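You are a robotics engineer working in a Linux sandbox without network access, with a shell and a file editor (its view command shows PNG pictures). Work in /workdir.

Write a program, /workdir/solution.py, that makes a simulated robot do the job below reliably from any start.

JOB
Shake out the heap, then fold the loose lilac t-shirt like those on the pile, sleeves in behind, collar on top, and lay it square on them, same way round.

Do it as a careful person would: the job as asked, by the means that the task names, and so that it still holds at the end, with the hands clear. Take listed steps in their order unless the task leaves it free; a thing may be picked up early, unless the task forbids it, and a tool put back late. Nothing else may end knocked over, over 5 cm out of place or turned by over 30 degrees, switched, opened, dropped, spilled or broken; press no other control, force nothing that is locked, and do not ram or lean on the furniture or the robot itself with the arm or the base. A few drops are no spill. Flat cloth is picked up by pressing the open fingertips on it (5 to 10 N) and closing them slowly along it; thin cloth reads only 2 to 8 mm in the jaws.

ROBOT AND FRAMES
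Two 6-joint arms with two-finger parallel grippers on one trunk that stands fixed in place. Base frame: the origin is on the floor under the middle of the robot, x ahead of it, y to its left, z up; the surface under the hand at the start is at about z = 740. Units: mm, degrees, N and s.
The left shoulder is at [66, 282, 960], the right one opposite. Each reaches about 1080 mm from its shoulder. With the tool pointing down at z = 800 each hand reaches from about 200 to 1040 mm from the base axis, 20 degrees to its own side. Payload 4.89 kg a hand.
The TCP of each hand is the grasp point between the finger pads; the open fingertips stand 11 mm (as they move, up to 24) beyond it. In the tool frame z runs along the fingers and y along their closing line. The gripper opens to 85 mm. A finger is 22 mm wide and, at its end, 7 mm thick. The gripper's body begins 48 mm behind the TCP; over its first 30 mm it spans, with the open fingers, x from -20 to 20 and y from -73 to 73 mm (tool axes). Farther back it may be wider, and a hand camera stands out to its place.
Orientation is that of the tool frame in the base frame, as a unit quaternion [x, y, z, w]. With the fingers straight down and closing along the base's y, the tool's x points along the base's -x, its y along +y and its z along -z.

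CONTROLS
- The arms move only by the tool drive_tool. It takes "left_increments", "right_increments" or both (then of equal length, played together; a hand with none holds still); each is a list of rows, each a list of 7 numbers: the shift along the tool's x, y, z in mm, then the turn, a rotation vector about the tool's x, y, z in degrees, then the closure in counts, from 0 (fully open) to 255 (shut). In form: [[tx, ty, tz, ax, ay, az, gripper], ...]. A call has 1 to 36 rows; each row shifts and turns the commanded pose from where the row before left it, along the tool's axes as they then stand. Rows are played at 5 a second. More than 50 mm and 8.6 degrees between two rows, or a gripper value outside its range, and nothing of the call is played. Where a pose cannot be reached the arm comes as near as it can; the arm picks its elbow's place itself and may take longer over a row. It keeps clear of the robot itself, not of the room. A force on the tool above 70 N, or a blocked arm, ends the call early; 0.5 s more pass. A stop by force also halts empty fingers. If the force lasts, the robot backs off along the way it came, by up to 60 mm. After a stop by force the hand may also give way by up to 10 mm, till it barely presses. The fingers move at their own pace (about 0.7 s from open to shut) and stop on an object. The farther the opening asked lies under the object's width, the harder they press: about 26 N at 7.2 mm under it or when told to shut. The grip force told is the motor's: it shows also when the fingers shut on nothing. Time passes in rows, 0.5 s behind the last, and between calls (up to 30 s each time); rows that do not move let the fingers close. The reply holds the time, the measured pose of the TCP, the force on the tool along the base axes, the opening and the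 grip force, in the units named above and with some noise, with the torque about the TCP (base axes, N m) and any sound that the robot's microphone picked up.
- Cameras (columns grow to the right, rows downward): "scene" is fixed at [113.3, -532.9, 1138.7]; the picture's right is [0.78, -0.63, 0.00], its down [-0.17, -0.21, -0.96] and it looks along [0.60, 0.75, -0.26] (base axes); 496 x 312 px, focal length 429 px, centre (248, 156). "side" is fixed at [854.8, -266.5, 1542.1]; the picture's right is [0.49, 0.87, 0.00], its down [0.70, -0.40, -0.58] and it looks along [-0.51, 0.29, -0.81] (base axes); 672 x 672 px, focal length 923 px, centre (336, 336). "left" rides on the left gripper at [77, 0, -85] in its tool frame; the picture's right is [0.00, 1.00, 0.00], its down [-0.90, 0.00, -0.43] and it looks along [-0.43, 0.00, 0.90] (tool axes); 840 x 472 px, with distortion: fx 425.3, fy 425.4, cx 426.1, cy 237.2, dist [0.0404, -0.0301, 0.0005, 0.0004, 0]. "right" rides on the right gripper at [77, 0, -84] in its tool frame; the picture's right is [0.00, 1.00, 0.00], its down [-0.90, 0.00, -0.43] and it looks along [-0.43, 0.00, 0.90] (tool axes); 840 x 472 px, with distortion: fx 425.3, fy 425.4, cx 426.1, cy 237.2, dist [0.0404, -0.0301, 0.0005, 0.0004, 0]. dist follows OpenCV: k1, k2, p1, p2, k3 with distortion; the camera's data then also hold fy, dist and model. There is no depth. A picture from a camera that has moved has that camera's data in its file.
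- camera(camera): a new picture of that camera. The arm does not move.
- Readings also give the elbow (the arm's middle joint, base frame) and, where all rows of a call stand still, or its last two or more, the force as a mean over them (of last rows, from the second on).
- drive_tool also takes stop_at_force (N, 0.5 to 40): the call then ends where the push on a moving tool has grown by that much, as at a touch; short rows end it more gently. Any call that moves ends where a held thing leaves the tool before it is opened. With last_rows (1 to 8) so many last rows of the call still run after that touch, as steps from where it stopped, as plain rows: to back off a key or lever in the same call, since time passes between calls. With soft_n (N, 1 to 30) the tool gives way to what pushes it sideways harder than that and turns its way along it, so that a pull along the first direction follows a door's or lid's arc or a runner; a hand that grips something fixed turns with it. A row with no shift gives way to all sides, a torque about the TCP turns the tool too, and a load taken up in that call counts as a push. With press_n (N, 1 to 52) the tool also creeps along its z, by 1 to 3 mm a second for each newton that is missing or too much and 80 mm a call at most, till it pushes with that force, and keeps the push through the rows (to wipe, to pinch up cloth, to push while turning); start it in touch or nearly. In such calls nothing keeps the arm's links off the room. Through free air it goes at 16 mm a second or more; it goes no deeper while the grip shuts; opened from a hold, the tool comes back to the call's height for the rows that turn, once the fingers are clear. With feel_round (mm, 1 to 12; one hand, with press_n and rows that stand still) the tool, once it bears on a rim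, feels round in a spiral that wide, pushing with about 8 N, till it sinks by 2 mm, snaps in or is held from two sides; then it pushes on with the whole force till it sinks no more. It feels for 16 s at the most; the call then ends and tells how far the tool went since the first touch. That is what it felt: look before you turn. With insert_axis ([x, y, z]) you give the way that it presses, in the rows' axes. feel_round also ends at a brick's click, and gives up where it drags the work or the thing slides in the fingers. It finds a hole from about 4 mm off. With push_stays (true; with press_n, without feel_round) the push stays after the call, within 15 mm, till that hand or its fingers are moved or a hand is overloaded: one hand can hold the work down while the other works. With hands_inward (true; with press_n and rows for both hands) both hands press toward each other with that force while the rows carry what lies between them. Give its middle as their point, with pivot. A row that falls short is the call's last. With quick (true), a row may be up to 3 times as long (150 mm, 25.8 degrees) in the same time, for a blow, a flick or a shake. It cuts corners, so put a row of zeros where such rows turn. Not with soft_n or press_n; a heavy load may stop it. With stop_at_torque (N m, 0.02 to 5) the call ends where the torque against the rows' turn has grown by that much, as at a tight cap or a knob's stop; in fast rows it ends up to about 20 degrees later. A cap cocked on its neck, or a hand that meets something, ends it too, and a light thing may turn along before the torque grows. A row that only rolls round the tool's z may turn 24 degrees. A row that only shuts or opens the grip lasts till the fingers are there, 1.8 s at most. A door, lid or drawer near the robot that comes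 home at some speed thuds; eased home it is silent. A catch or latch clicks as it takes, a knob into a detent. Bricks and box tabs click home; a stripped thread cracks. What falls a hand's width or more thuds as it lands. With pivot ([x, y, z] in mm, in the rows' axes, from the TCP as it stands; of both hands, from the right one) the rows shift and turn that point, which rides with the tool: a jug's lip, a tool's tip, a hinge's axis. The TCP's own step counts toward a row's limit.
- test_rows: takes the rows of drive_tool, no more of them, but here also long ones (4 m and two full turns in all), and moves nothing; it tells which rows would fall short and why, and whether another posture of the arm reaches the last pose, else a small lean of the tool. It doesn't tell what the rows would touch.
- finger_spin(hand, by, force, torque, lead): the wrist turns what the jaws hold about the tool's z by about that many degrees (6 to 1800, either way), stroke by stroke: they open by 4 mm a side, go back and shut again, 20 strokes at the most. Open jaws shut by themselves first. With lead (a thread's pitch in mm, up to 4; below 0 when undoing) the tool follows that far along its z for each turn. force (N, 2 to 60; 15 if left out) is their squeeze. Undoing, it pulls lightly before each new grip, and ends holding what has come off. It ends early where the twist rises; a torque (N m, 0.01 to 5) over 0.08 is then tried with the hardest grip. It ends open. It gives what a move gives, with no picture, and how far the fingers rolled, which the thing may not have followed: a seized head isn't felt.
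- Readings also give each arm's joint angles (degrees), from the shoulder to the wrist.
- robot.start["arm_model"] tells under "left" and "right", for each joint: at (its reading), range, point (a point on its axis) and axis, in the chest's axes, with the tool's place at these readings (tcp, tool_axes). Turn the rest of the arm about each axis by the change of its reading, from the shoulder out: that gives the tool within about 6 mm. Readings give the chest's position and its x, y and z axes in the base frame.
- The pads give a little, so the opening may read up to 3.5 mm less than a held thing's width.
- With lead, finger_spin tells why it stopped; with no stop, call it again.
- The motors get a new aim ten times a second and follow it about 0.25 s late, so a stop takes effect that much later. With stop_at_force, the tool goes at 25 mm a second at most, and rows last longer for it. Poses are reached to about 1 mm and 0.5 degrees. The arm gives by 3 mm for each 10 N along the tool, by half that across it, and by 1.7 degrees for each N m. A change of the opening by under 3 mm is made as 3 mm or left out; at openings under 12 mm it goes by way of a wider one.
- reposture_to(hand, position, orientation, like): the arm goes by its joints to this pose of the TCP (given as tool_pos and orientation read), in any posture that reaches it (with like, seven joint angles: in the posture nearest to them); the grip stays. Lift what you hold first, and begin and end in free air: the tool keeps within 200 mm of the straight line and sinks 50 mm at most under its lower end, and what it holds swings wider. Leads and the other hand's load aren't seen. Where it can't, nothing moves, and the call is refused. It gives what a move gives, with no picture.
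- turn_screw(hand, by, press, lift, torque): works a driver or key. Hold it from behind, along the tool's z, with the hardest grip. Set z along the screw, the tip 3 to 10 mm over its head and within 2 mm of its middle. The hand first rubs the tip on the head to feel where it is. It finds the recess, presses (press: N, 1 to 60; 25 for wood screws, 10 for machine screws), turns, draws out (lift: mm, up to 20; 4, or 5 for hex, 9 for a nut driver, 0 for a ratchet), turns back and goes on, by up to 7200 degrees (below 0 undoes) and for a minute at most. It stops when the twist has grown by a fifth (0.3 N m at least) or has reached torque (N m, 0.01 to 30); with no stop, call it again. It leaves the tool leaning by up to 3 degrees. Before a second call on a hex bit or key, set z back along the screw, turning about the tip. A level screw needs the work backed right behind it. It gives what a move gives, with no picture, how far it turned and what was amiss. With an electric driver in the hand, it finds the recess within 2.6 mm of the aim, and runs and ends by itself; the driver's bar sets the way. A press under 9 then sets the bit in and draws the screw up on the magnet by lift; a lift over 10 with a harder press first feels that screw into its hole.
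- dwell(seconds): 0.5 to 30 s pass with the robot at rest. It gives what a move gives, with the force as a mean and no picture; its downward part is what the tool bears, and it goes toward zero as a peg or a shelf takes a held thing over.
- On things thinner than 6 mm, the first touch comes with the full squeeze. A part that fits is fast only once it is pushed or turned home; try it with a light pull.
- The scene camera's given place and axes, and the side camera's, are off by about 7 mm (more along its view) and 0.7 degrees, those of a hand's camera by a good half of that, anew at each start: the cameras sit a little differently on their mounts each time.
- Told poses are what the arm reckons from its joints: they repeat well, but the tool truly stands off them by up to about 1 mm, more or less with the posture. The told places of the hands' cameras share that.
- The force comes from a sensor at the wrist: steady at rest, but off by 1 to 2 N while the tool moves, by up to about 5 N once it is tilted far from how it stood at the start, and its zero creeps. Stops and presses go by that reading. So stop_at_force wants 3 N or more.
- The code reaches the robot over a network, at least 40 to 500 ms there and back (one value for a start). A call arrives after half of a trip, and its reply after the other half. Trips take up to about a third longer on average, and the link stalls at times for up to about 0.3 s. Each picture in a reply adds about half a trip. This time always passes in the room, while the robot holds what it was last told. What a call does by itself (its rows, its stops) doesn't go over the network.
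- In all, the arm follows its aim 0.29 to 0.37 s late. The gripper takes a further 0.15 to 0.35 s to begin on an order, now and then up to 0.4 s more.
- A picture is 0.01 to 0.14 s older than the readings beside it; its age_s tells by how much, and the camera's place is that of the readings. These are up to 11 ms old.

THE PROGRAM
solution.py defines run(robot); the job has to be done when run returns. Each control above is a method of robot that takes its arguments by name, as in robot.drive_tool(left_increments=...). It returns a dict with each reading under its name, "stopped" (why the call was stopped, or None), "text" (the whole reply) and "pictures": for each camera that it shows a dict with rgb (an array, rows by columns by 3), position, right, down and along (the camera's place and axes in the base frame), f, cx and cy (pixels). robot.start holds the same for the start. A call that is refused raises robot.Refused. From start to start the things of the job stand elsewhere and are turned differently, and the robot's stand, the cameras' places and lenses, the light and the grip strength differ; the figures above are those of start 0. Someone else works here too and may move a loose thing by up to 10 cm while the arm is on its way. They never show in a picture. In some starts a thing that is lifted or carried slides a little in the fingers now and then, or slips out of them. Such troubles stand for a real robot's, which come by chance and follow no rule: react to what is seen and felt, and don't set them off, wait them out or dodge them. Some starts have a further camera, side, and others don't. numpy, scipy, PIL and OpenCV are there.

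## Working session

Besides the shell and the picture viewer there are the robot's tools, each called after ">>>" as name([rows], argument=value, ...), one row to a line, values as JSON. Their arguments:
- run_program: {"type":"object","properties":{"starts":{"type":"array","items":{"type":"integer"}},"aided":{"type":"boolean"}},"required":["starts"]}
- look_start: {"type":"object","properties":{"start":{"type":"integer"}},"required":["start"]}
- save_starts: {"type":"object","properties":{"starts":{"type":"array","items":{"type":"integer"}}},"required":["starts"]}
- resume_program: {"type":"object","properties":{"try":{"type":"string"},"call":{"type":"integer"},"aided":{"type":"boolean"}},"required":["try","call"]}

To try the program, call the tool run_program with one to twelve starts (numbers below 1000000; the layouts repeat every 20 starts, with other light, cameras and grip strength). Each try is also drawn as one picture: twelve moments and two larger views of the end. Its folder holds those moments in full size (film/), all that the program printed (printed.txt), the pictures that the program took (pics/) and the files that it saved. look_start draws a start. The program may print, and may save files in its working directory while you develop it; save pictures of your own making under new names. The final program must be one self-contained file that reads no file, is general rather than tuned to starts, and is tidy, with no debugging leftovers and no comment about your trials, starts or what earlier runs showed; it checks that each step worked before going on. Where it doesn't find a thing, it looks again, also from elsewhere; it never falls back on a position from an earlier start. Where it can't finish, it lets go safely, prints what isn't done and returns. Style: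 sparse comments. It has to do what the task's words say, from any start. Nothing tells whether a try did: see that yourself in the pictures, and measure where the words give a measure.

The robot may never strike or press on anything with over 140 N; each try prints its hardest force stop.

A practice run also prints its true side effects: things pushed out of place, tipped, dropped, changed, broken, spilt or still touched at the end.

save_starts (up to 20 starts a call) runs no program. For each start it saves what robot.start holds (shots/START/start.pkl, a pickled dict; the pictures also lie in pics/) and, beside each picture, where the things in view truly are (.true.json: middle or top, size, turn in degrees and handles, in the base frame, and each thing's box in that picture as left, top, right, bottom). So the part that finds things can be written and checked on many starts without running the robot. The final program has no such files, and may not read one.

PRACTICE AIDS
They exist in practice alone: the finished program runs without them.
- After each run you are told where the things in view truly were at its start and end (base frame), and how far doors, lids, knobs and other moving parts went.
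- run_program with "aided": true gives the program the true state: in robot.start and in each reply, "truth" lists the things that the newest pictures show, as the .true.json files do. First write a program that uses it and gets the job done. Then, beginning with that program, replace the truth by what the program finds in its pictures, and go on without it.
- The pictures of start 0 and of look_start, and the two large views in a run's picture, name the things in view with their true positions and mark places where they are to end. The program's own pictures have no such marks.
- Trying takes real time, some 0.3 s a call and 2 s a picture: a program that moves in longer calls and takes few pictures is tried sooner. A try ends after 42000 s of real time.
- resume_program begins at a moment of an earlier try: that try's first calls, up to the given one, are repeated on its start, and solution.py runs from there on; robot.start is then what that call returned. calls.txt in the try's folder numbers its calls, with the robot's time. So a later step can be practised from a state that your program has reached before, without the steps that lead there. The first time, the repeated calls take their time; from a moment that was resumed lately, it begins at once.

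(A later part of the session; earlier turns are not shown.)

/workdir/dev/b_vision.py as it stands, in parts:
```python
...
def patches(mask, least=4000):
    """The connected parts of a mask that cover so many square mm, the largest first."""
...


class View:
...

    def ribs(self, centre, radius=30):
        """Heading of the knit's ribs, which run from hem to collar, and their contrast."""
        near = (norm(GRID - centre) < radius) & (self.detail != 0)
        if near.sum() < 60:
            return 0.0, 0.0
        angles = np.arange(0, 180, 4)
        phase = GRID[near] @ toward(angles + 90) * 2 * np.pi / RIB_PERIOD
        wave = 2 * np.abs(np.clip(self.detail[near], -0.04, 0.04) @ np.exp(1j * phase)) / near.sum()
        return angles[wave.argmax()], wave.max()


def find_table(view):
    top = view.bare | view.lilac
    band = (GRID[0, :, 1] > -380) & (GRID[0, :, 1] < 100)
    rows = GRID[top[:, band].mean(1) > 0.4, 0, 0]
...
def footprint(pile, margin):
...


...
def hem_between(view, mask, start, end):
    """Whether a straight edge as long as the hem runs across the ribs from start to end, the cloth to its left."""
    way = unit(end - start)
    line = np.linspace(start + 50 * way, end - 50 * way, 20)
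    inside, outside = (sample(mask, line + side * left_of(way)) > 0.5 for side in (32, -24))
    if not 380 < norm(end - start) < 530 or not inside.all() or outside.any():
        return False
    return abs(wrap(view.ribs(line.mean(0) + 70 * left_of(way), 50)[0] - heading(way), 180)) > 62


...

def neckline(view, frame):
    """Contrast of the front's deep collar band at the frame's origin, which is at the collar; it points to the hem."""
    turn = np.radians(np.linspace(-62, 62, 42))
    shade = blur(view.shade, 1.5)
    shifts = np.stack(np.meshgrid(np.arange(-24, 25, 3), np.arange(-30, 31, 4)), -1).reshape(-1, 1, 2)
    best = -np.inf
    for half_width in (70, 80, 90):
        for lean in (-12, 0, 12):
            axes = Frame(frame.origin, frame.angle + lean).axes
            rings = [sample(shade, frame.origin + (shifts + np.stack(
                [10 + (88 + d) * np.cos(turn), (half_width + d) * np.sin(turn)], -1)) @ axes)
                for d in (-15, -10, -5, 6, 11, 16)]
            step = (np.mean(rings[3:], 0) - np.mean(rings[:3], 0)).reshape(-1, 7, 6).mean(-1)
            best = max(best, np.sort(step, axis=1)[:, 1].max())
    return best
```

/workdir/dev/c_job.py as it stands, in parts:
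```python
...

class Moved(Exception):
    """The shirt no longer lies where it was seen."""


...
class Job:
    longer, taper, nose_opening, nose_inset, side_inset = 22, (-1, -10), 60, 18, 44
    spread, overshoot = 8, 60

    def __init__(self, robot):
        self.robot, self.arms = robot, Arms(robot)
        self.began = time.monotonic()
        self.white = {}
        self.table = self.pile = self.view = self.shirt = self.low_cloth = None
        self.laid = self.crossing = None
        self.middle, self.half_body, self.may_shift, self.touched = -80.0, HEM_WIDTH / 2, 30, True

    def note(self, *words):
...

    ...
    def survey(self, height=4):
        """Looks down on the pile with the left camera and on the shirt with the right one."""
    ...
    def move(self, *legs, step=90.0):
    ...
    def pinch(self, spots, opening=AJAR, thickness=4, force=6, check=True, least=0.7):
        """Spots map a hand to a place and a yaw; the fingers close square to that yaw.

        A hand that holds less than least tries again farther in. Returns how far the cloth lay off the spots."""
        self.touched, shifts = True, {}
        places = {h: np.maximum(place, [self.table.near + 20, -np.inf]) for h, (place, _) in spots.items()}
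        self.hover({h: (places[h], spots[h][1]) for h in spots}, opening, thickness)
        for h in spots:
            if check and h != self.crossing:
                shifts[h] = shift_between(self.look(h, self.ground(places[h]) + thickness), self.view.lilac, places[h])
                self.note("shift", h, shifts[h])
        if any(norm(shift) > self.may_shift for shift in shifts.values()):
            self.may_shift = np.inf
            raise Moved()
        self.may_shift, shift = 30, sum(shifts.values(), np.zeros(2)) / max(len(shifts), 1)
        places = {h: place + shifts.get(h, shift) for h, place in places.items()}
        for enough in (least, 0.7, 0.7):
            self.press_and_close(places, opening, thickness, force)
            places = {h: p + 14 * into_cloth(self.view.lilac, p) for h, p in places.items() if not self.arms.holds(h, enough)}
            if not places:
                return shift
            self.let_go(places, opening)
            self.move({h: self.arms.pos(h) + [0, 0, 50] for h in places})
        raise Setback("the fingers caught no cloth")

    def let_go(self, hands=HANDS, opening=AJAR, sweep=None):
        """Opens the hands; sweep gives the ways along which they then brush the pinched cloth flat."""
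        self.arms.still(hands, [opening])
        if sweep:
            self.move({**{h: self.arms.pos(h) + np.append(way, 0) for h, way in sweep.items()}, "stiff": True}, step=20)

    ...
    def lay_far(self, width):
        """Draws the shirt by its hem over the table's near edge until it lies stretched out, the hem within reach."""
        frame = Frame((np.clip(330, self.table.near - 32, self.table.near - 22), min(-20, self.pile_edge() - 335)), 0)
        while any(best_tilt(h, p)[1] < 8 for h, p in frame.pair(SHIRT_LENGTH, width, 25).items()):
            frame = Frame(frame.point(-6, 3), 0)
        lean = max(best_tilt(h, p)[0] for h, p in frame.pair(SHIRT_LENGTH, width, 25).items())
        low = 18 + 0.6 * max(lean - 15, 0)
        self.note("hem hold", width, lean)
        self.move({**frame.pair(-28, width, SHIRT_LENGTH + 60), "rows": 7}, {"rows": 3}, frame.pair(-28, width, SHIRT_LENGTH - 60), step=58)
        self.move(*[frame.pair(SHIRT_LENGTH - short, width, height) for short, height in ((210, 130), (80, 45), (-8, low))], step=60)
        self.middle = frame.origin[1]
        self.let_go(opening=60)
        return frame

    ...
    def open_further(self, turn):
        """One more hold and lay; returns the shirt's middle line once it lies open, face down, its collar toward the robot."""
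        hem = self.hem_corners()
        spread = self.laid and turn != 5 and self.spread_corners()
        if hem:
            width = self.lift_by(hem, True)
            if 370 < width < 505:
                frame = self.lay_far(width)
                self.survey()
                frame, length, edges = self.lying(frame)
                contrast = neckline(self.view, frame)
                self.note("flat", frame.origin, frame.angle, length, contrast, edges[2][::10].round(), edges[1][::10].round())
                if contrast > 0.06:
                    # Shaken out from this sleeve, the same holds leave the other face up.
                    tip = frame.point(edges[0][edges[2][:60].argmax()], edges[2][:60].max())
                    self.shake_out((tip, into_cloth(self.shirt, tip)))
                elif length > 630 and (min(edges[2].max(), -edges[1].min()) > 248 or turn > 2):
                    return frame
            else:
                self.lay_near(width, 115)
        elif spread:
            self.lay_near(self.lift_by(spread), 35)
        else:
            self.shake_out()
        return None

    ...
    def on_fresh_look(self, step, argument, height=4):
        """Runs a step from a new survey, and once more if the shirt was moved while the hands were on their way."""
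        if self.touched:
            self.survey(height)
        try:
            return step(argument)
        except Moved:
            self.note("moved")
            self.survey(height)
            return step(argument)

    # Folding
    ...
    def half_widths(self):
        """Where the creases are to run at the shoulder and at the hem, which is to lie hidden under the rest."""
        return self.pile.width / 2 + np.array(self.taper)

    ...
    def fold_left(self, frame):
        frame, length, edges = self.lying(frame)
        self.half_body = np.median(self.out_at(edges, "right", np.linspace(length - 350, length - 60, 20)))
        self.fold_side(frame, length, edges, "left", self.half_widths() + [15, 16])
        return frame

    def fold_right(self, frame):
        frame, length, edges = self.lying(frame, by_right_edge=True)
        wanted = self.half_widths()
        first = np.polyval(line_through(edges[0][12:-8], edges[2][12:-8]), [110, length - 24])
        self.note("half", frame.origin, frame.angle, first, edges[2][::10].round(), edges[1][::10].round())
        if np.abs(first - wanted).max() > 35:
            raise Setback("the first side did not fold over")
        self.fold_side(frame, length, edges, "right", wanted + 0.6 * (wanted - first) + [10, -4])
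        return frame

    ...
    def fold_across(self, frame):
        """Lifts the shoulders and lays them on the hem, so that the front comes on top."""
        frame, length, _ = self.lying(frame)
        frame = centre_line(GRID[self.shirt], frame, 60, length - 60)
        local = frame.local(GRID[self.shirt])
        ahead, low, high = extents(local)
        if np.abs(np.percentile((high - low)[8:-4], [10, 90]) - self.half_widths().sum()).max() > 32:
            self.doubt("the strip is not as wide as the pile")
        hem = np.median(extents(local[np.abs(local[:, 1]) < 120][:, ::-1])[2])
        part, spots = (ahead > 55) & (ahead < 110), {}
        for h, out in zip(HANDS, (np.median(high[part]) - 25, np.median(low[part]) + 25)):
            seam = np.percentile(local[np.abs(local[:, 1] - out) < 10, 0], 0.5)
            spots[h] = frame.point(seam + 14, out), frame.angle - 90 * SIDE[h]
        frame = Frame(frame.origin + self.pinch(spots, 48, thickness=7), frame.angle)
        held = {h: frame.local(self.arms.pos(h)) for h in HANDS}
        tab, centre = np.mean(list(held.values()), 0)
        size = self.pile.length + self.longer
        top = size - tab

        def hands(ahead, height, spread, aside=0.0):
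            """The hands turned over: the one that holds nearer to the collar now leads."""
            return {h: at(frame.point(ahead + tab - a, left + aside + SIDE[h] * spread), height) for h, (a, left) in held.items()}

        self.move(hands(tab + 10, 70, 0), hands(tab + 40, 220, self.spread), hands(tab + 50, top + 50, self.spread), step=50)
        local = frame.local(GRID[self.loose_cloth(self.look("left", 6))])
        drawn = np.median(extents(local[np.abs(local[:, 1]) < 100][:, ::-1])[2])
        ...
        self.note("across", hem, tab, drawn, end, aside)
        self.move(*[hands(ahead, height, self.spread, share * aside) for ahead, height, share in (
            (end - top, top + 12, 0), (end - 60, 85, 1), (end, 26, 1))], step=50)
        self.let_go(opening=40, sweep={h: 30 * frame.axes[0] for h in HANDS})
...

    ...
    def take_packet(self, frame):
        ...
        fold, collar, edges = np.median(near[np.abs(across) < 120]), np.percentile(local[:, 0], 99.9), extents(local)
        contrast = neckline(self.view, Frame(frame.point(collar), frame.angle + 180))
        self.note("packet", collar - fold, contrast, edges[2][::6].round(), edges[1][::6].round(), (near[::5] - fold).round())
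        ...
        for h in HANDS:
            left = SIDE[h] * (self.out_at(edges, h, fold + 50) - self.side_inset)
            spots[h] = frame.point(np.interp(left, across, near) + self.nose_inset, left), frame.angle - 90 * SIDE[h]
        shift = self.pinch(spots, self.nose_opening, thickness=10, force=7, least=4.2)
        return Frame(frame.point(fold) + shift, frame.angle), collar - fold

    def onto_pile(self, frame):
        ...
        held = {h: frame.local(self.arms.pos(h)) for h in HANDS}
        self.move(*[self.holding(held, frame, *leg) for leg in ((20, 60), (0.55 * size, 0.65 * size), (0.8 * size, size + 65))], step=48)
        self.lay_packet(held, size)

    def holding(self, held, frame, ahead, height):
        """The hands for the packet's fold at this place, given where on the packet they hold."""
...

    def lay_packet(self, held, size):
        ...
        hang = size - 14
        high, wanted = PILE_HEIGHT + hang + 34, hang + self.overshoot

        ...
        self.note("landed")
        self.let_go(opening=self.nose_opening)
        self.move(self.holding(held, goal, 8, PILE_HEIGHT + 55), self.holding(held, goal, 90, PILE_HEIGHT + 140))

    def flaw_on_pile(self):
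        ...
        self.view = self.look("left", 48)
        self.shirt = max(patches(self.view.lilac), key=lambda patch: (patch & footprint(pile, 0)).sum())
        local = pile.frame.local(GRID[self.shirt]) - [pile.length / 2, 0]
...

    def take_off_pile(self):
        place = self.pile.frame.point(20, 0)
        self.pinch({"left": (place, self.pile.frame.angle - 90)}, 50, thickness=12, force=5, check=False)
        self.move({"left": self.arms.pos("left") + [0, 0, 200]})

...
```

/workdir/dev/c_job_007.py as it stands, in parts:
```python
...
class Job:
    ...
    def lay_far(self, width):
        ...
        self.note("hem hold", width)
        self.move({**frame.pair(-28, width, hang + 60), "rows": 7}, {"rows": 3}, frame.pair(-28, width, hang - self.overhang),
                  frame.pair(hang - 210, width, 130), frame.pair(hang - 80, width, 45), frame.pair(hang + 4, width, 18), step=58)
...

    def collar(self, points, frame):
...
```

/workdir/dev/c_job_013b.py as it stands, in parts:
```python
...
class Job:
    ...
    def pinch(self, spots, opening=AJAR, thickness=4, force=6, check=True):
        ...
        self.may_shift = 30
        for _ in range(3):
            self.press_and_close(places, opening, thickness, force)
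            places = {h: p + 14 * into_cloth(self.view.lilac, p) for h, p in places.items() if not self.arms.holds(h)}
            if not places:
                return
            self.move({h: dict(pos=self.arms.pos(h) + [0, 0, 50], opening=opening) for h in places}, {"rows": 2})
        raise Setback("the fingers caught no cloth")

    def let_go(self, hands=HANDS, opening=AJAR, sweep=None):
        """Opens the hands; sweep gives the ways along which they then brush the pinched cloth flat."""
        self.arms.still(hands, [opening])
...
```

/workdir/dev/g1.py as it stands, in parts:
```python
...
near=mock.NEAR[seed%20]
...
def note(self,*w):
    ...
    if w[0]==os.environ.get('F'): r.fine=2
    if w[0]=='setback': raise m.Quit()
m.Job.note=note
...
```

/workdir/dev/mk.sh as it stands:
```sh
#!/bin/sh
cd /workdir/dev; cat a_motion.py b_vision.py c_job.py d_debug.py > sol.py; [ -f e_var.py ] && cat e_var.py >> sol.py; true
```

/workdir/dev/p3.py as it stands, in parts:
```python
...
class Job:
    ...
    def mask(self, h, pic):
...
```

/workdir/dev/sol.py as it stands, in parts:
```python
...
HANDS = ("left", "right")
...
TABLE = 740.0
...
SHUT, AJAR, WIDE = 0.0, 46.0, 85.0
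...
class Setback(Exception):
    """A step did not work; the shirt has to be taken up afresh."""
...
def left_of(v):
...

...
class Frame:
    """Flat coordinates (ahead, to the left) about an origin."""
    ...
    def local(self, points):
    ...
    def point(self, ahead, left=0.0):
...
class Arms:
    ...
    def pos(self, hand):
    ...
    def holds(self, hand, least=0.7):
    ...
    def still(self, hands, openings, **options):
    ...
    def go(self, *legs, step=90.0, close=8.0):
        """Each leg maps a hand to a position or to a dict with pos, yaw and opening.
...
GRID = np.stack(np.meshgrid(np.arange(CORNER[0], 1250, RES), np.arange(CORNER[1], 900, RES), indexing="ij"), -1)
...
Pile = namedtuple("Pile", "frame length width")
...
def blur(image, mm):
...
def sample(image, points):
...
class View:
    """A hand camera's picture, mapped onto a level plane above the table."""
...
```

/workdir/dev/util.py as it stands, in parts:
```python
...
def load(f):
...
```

View /workdir/dev/m.png

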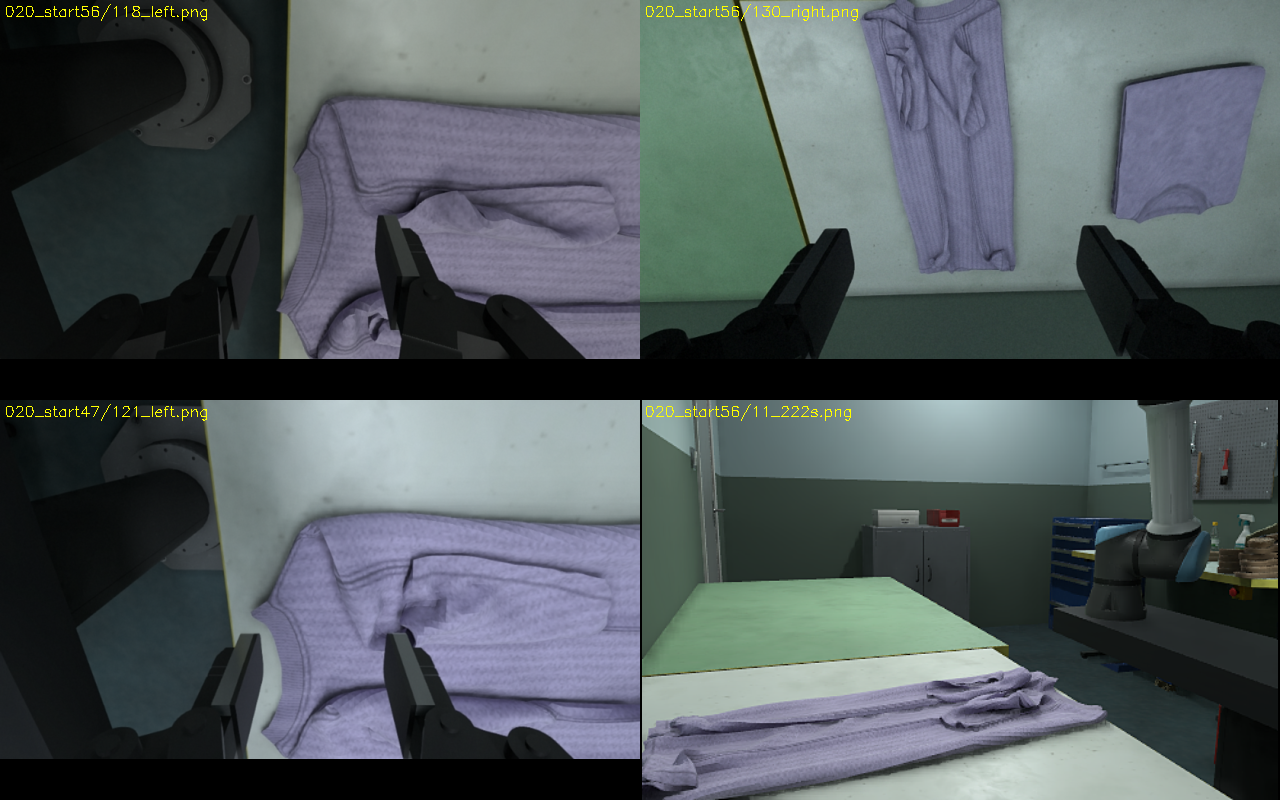

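```bash
cd /workdir/dev; cat > fin4.py <<'E'
from fin import *
def neck2(view, frame):
    turn = np.radians(np.linspace(-62, 62, 42))
    shade = blur(view.shade, 1.5)
    shifts = np.stack(np.meshgrid(np.arange(-36, 37, 3), np.arange(-44, 45, 4)), -1).reshape(-1, 1, 2)
    best = (-np.inf,)
    for half_width in (70, 80, 90):
        for lean in (-12, 0, 12):
            axes = Frame(frame.origin, frame.angle + lean).axes
            rings = [sample(shade, frame.origin + (shifts + np.stack(
                [10 + (88 + d) * np.cos(turn), (half_width + d) * np.sin(turn)], -1)) @ axes)
                for d in (-15, -10, -5, 6, 11, 16)]
            step = (np.mean(rings[3:], 0) - np.mean(rings[:3], 0)).reshape(-1, 7, 6).mean(-1)
            sc=np.sort(step, axis=1)[:, 1]; i=sc.argmax()
            best = max(best, (sc[i], *frame.local(frame.origin+(shifts[i,0]+[60,0])@axes).round(), half_width, lean))
    return best
for d in sys.argv[1:]:
    txt=open(d+'/printed.txt').read()
    m=re.findall(r'inspect .*\] \[([-\d. ]+)\] ([-\d.e]+) (\d+) (\d+)',txt)[-1]
    pile=Pile(Frame(np.array(m[0].split(),float),float(m[1])),float(m[2]),float(m[3]))
    for f,h in ((sorted(glob.glob(d+'/pics/*_left.png'))[-1],52),(sorted(glob.glob(d+'/pics/*_left.png'))[3],34)):
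        v=View(load(f),h)
        loc=pile.frame.local(GRID); inner=(np.abs(loc-[130,0])<[100,105]).all(-1)
        det=blur(v.shade,4)-blur(v.shade,12)
        print(d[-7:],f[-12:],np.round(neck2(v,Frame(pile.frame.point(pile.length+10),pile.frame.angle+180)),3),'wr',np.percentile(np.abs(det[inner]),[90,98,99.8]).round(3))
E
python3 fin4.py ../runs/020_start{47,22,46,35,38}; grep -B6 -A6 moved ../runs/018_start20/printed.txt | cut -c1-200
```

```text
start47 157_left.png [ 0.119 53.    24.    80.    12.   ] wr [0.022 0.032 0.045]
start47 019_left.png [  0.  33. -38.  90.  12.] wr [0.523 0.833 0.857]
start22 158_left.png [  0.106  70.     10.     80.    -12.   ] wr [0.041 0.07  0.109]
start22 021_left.png [ 0.113 69.     7.    90.    12.   ] wr [0.544 0.891 0.918]
start46 161_left.png [ 0.111 62.    25.    90.    12.   ] wr [0.025 0.04  0.053]
start46 020_left.png [ 0.14 72.    7.   80.   12.  ] wr [0.43  0.801 0.83 ]
start35 158_left.png [ 0.102 74.    12.    80.    12.   ] wr [0.024 0.038 0.056]
start35 020_left.png [1.1e-02 7.1e+01 5.6e+01 7.0e+01 1.2e+01] wr [0.567 0.893 0.919]
start38 159_left.png [ 0.12 62.   42.   90.   12.  ] wr [0.03  0.046 0.066]
start38 019_left.png [ 0.136 65.    10.    80.    12.   ] wr [0.522 0.839 0.865]
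60 t130 r4899 taut 464 2.7
61 t133 r4973 hem hold 438
68 t149 r5302 survey
68 t149 r5302 flat [282.1 -77.9] 2.53 661 0.0238 [ 67. 197. 310. 308. 301. 242. 242. 239. 240. 240. 239. 248.] [ -89. -230. -297. -285. -274. -244. -241. -240. -238. -239. -240. -242.]
70 t153 r5312 shift left [ 6. -6.]
71 t153 r5314 shift right [18. 32.]
71 t153 r5314 moved
74 t158 r5327 survey
76 t162 r5336 shift left [ 6. -6.]
77 t162 r5338 shift right [20. 36.]
79 t167 r5433 pressed {l:-0.2 r:0.8} | l [919. 173. 747.] gap 41.9 grip 1 F [-1.3 0.2 4.7] r [399. 252. 748.] gap 42.8 grip 0 F [-1.3 -1.1 3.7]
80 t169 r5496 closing | l [919. 173. 749.] gap 13.7 grip 1 F [-0.8 -2.3 6.5] r [400. 251. 750.] gap 14.0 grip 1 F [ 0. -1.4 6.1]
81 t175 r5663 pinched | l [919. 173. 749.] gap 5.2 grip 4 F [-0.4 -2.1 6. ] r [399. 252. 750.] gap 3.2 grip 23 F [-0.6 -1.8 5.3]
```

```bash
cd /workdir/dev; python3 - <<'E'
import re
s=open('c_job.py').read()
def rep(a,b,n=1):
    global s
    assert s.count(a)>=1,a
    if n==1: assert s.count(a)==1,(a,s.count(a))
    s=s.replace(a,b)
rep('''class Moved(Exception):
    """The shirt no longer lies where it was seen."""''','''class LookAgain(Exception):
    """The shirt is still in order, but no longer lies where it was seen."""''')
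rep('raise Moved()','raise LookAgain()')
rep('''    longer, taper, nose_opening, nose_inset, side_inset = 22, (-1, -10), 60, 18, 44
    spread, overshoot = 8, 60

''','')
rep('''        if self.touched:
            self.survey(height)
        try:
            return step(argument)
        except Moved:
            self.note("moved")
            self.survey(height)
            return step(argument)
''','''        for _ in range(3):
            if self.touched:
                self.survey(height)
            try:
                return step(argument)
            except LookAgain:
                self.note("again")
                continue
        raise Setback("the shirt could not be taken up")
''')
rep('"""Runs a step from a new survey, and once more if the shirt was moved while the hands were on their way."""','"""Runs a step from a new survey, and again if the shirt was moved or slipped as it was taken up."""')
rep('''    def let_go(self, hands''','''    def lift(self, *legs):
        """Lifts what both hands have just pinched; if it slips while still low, it is put back for another try."""
        start = {h: self.arms.pos(h) + [0, 0, 14] for h in HANDS}
        try:
            self.move(*legs, step=49)
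        except Setback:
            if max(self.arms.pos(h)[2] for h in HANDS) > TABLE + 170:
                raise
            self.move({h: p for h, p in start.items() if self.arms.holds(h)}, step=48)
            self.let_go()
            raise LookAgain() from None

    def let_go(self, hands''')
rep('return self.pile.width / 2 + np.array(self.taper)','return self.pile.width / 2 - np.array([14, 10])')
rep('"""Where the creases are to run at the shoulder and at the hem, which is to lie hidden under the rest."""','"""Where the creases are to run at the shoulder and at the hem; they ease outward when the shirt is lifted."""')
rep('self.half_widths() + [15, 16]','self.half_widths() + [3, 16]')
rep('(wanted - first) + [10, -4]','(wanted - first) + [21, -4]')
rep('np.abs(first - wanted).max() > 35','np.abs(first - wanted).max() > 38')
rep('- self.half_widths().sum()).max() > 32','- self.half_widths().sum() - 4).max() > 34')
rep('size = self.pile.length + self.longer','size = self.pile.length + 22')
rep('def hands(ahead, height, spread, aside=0.0):','def hands(ahead, height, aside=0.0, spread=8.0):')
rep('self.move(hands(tab + 10, 70, 0), hands(tab + 40, 220, self.spread), hands(tab + 50, top + 50, self.spread), step=50)','self.lift(hands(tab + 10, 70, spread=0), hands(tab + 40, 220), hands(tab + 50, top + 50))')
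rep('''        self.move(*[hands(ahead, height, self.spread, share * aside) for ahead, height, share in (
            (end - top, top + 12, 0), (end - 60, 85, 1), (end, 26, 1))], step=50)''','''        self.move(hands(end - top, top + 12), hands(end - 60, 85, aside), hands(end, 26, aside), step=50)''')
rep('- self.side_inset)','- 44)')
rep('+ self.nose_inset,','+ 18,')
rep('self.pinch(spots, self.nose_opening,','self.pinch(spots, 60,')
rep('self.let_go(opening=self.nose_opening)','self.let_go(opening=60)')
rep('hang + self.overshoot','hang + 60')
rep('self.move(*[self.holding(held, frame, *leg) for leg in ((20, 60), (0.55 * size, 0.65 * size), (0.8 * size, size + 65))], step=48)','self.lift(*[self.holding(held, frame, *leg) for leg in ((20, 60), (0.55 * size, 0.65 * size), (0.8 * size, size + 65))])')
rep('contrast = neckline(self.view, frame)','contrast, _ = neckline(self.view, frame)')
rep('contrast = neckline(self.view, Frame(frame.point(collar), frame.angle + 180))','contrast, _ = neckline(self.view, Frame(frame.point(collar), frame.angle + 180))')
a=s.index('        self.shirt = max(patches(self.view.lilac), key'); b=s.index('    def take_off_pile')
s=s[:a]+'''        found = patches(self.view.lilac)
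        if not found:
            raise Setback("the pile is not in view")
        self.shirt = max(found, key=lambda patch: (patch & footprint(pile, 0)).sum())
        local = pile.frame.local(GRID[self.shirt]) - [pile.length / 2, 0]
        beyond = np.abs(np.percentile(local, [0.1, 99.9], axis=0)) - [pile.length / 2, pile.width / 2]
        contrast, aside = neckline(self.view, Frame(pile.frame.point(pile.length + 10), pile.frame.angle + 180))
        chest = (np.abs(pile.frame.local(GRID) - [130, 0]) < 100).all(-1)
        self.note("inspect", beyond, contrast, aside, self.view.wrinkles(chest), pile.frame.origin, pile.frame.angle, pile.length, pile.width)
        self.note("scene")
        if (beyond > [31, 26]).any() or (beyond.sum(0) > [40, 31]).any():
            return "it sticks out over the pile"
        if contrast < 0.05 or abs(aside) > 30:
            return "its collar does not show in the middle"
        if self.view.wrinkles(chest) > 0.07:
            return "it is wrinkled"
        return None

'''+s[b:]
rep('place = self.pile.frame.point(20, 0)','place = self.pile.frame.point(70, 0)')
rep('self.move({"left": self.arms.pos("left") + [0, 0, 200]})','self.move({"left": self.arms.pos("left") + [0, 0, 480]}, step=60)')
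open('c_job.py','w').write(s)

s=open('b_vision.py').read()
a=s.index('def neckline')
s=s[:a]+'''def neckline(view, frame):
    """Contrast of the front's deep collar band, and how far to the side it lies; the frame points from the collar to the hem."""
    turn = np.radians(np.linspace(-62, 62, 42))
    shade = blur(view.shade, 1.5)
    shifts = np.stack(np.meshgrid(np.arange(-24, 25, 3), np.arange(-32, 33, 4)), -1).reshape(-1, 1, 2)
    fits = []
    for half_width in (70, 80, 90):
        for lean in (-12, 0, 12):
            axes = Frame(frame.origin, frame.angle + lean).axes
            rings = [sample(shade, frame.origin + (shifts + np.stack(
                [10 + (88 + d) * np.cos(turn), (half_width + d) * np.sin(turn)], -1)) @ axes)
                for d in (-15, -10, -5, 6, 11, 16)]
            step = (np.mean(rings[3:], 0) - np.mean(rings[:3], 0)).reshape(-1, 7, 6).mean(-1)
            contrast = np.sort(step, axis=1)[:, 1]
            fits.append((contrast.max(), (shifts[contrast.argmax(), 0] + [60, 0]) @ axes @ frame.axes[1]))
    return max(fits)


'''
rep('''        return angles[wave.argmax()], wave.max()
''','''        return angles[wave.argmax()]

    def wrinkles(self, mask):
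        """Depth of the shadows that ridges cast within the mask."""
        return np.percentile(np.abs(blur(self.shade, 4) - blur(self.shade, 12))[mask], 98)
''')
rep('''            return 0.0, 0.0
        angles''','''            return np.nan
        angles''')
rep('"""Heading of the knit\'s ribs, which run from hem to collar, and their contrast."""','"""Heading of the knit\'s ribs, which run from hem to collar."""')
rep('wave = 2 * np.abs(np.clip(self.detail[near], -0.04, 0.04) @ np.exp(1j * phase)) / near.sum()','wave = np.abs(np.clip(self.detail[near], -0.04, 0.04) @ np.exp(1j * phase))')
rep('def ribs(self, centre, radius=30):','def ribs(self, centre, radius=50):')
rep('view.ribs(line.mean(0) + 70 * left_of(way), 50)[0]','view.ribs(line.mean(0) + 70 * left_of(way))')
open('b_vision.py','w').write(s)
E
grep -n "ribs" *_*.py | grep -v "_0" | head
cat > e_var.py <<'E'
import sys as _sys
VARIANTS = {1: dict(redo=1), 9: dict(redo=1), 16: dict(redo=1),
            10: dict(slips=[('lift', 'left', 1), ('', '', 0), ('lift', 'right', 1)]),
            19: dict(slips=[('plan', 'left', 1)]),
            4: dict(slips=[('', 'fold_side', 0), ('fold_side', 'right', 2)])}
CAP, REAL_CAP, TIME_LIMIT = 9999, 14500, 22000
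_move, _flaw = Job.move, Job.flaw_on_pile


def _m(self, *legs, step=90.0):
    caller, plan = _sys._getframe(1).f_code.co_name, getattr(self, 'slips', None)
    if plan and len(legs) > 1:
        where, hand, k = plan[0]
        if not where and caller == (hand or 'lift'):
            plan.pop(0)
        elif where == caller:
            plan.pop(0)
            _move(self, *legs[:k], step=step)
            self.arms.still([hand], [30])
            self.arms.go({hand: self.arms.pos(hand) + [0, 0, 25]})
            self.arms.still([hand], [SHUT])
            self.note('FAKE SLIP', caller, hand, self.arms.holds(hand))
            raise Setback('fake slip')
    _move(self, *legs, step=step)


def _f(self):
    flaw = _flaw(self)
    if getattr(self, 'redo', 0):
        self.redo = 0
        return flaw or 'forced redo'
    return flaw


Job.move, Job.flaw_on_pile = _m, _f
E
sed -i "/^Job.doubt/d" d_debug.py; ./mk.sh; sed -i "s/    if w\[0\]=='setback': raise m.Quit()/    if w[0]=='setback' and not os.environ.get('GO'): raise m.Quit()/" g1.py
(GO=1 O=a timeout 560 python3 g1.py 10 1 > /tmp/a.log 2>&1 &) ; (GO=1 O=b timeout 560 python3 g1.py 1 1 > /tmp/b.log 2>&1 &); sleep 420; tail -n 50 /tmp/a.log /tmp/b.log | grep -v "shift\|closing" | cut -c1-200
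```

```text
b_vision.py:73:    def ribs(self, centre, radius=50):
b_vision.py:74:        """Heading of the knit's ribs, which run from hem to collar."""
b_vision.py:180:    """Whether a straight edge as long as the hem runs across the ribs from start to end, the cloth to its left."""
b_vision.py:186:    return abs(wrap(view.ribs(line.mean(0) + 70 * left_of(way)) - heading(way), 180)) > 62
==> /tmp/a.log <==
pile [511. 352.] -2.0 -200.0
layout 10 {'slips': [('lift', 'left', 1), ('', '', 0), ('lift', 'right', 1)]} Table(near=np.float64(248.0), far=np.float64(998.0), right=np.float64(-468.0)) [503.9 347.4] -1.4577985121905743 347.31545
17 t22 r21 hem hold 458 4.5 | truth [[295, 38, 742], [295, -438, 742], [805, 152, 742], [805, -552, 742]] neck [976.0, -200.0, 742.0] open 0 top 742.0
24 t34 r35 flat [ 272.4 -125.9] 0.276 661 0.00213 [ 81. 207. 278. 282. 248. 229. 229. 233. 233. 234. 236. 240.] [ -81. -207. -278. -282. -248. -229. -231. -231. -233. -236. -236. -240.]
36 t53 r47 half [ 270. -103.7] 8.03e-17 [101.4 129.1] [ 65. 97. 101. 105. 109. 113. 115. 119. 121. 123. 125. 121.] [ -89. -205. -277. -297. -259. -233. -233. -233. -233. -233. -233. -235.]
48 t70 r57 strip left 236 2.4 [ 90. 115. 118. 118. 121. 120. 120. 121. 120. 120. 119. 110.] [ -64. -120. -121. -120. -120. -121. -120. -120. -121. -120. -121. -123.]
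48 t70 r57 strip left 236 2.4 [ 90. 115. 118. 118. 121. 120. 120. 121. 120. 120. 119. 110.] [ -64. -120. -121. -120. -120. -121. -120. -120. -121. -120. -121. -123.]
59 t85 r71 FAKE SLIP lift left False
61 t87 r74 again
73 t102 r88 across 650 34.5 404 480 -35 | l [ 341. -57. 1125.] gap 3.2 grip 26 F [-0.2 -2.3 -0.1] r [ 333. -252. 1125.] gap 3.2 grip 26 F [-0.3 2.3 -0.2]
79 t111 r98 packet 346 0.022 [ 86. 122. 129. 130. 131. 129. 128. 123. 116. 108.] [ -79. -133. -130. -127. -128. -128. -129. -128. -121. -117.] [10. 7. 1. -1. -3. -3. -0. 2. 5.]
79 t111 r98 setback the folded shirt is not like those on the pile | 
83 t114 r100 tip [ 776. -260.]
92 t134 r129 trail [ 473.9 -253.2] 585 | truth [[480, -255, 773], [562, -298, 760], [543, -350, 793], [546, -528, 866]] neck [510.0, -529.0, 996.0] open 0 top 1081.8604913064432
104 t158 r160 trail [ 481.9 -299.2] 539 | truth [[526, -534, 1042], [445, -476, 902], [553, -405, 757], [535, -395, 752]] neck [483.0, -378.0, 745.0] open 0 top 1096.2221135274567
116 t183 r219 trail [ 491.7 -308.5] 528 | truth [[539, -436, 752], [473, -311, 754], [441, -432, 742], [532, -489, 926]] neck [498.0, -508.0, 1034.0] open 0 top 1092.2672767960205
135 t211 r375 setback the fingers caught no cloth | l [ 510. -353. 793.] gap 46.0 grip 0 F [-0.1 0.5 -0.5] r [ 528. -540. 1050.] gap 3.2 grip 26 F [-0.4 0.3 -1.6]

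==> /tmp/b.log <==
pile [536. 338.] 7.0 -214.0
layout 1 {'redo': 1} Table(near=np.float64(254.0), far=np.float64(1008.0), right=np.float64(-470.0)) [531.6 329.9] 7.3056879839962505 349.79437504512816 274.6402892801141
16 t20 r19 hem hold 425 10 | truth [[295, 24, 742], [295, -452, 742], [805, 138, 742], [805, -566, 742]] neck [976.0, -214.0, 742.0] open 0 top 742.0
23 t33 r35 flat [ 279.3 -161.9] -0.526 651 0.00205 [ 81. 207. 276. 269. 245. 230. 230. 233. 233. 234. 236. 235.] [ -79. -207. -278. -276. -249. -230. -232. -231. -235. -234. -238. -235.]
35 t52 r47 half [ 276.7 -134.8] -1.41 [104.7 131.9] [ 66. 101. 105. 108. 112. 115. 119. 122. 124. 127. 129. 134.] [ -92. -207. -275. -298. -260. -233. -234. -232. -233. -233. -234. -234.]
47 t69 r58 strip right 458 2.06 [ 85. 116. 116. 118. 117. 119. 118. 118. 118. 117. 119. 118.] [ -75. -108. -114. -116. -117. -115. -116. -118. -120. -119. -115. 54.]
47 t69 r59 strip right 458 2.06 [ 85. 116. 116. 118. 117. 119. 118. 118. 118. 117. 119. 118.] [ -75. -108. -114. -116. -117. -115. -116. -118. -120. -119. -115. 54.]
56 t81 r71 across 648 23.6 397 491 -18.9 | l [ 344. -70. 1138.] gap 3.2 grip 26 F [ 0.3 -2. -0.7] r [ 338. -252. 1138.] gap 3.2 grip 26 F [ 0.2 1.7 -0.2]
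62 t90 r80 packet 350 0.0559 [ 49. 112. 128. 140. 139. 137. 133. 126. 112. 96.] [ -46. -138. -137. -135. -133. -135. -136. -132. -124. -123.] [11. 8. 2. -1. -6. -6. -3. 6. 14. 73.]
78 t115 r112 hanging {l:[36.3 64.4] r:[ 36.9 -84.2]} 350 0 0 [-8. -2.] | l [ 782. 424. 1149.] gap 3.2 grip 26 F [-0.2 -1.4 -1.1] r [ 801. 276. 1150.] gap 3.2 grip 26 F [ 1.6 4. -0.6]
80 t118 r118 scene
82 t121 r121 landed | l [389. 374. 796.] gap 3.2 grip 26 F [ 0.7 -0.8 0.4] r [409. 227. 796.] gap 3.2 grip 26 F [1.4 1.7 0.7]
86 t126 r124 inspect [[ 2.2 13.6] [-15.3 -0.7]] 0.064 33.1 0.047 [358.1 308.3] 7.21 350 274 | truth [[530, 356, 789], [501, 283, 787], [454, 302, 802], [568, 250, 781]] neck [683.0, 327.0, 784.0] open
86 t126 r124 scene
87 t126 r124 setback its collar does not show in the middle | 
93 t137 r133 setback its collar does not show in the middle | l [ 428. 318. 1273.] gap 3.2 grip 26 F [-0.1 0.4 -1.3]
101 t152 r158 tip [ 502. -272.]
110 t172 r202 trail [ 436.4 -324.8] 530 | truth [[491, -325, 756], [535, -397, 742], [490, -537, 814], [557, -422, 767]] neck [536.0, -537.0, 1035.0] open 0 top 1083.9501882969391
122 t196 r232 trail [ 557.5 -242.6] 591 | truth [[534, -522, 1053], [496, -523, 892], [563, -427, 753], [442, -378, 751]] neck [569.0, -308.0, 744.0] open 0 top 1079.3307298750603
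134 t220 r263 trail [ 549.9 -277.2] 557 | truth [[494, -318, 761], [547, -350, 768], [492, -489, 862], [498, -472, 867]] neck [528.0, -550.0, 1034.0] open 0 top 1085.837877079514
```

```bash
cd /workdir/dev; pkill -f g1.py; cp c_job.py c_job_021.py; cp sol.py ../solution.py
```

```text
(no output)
```

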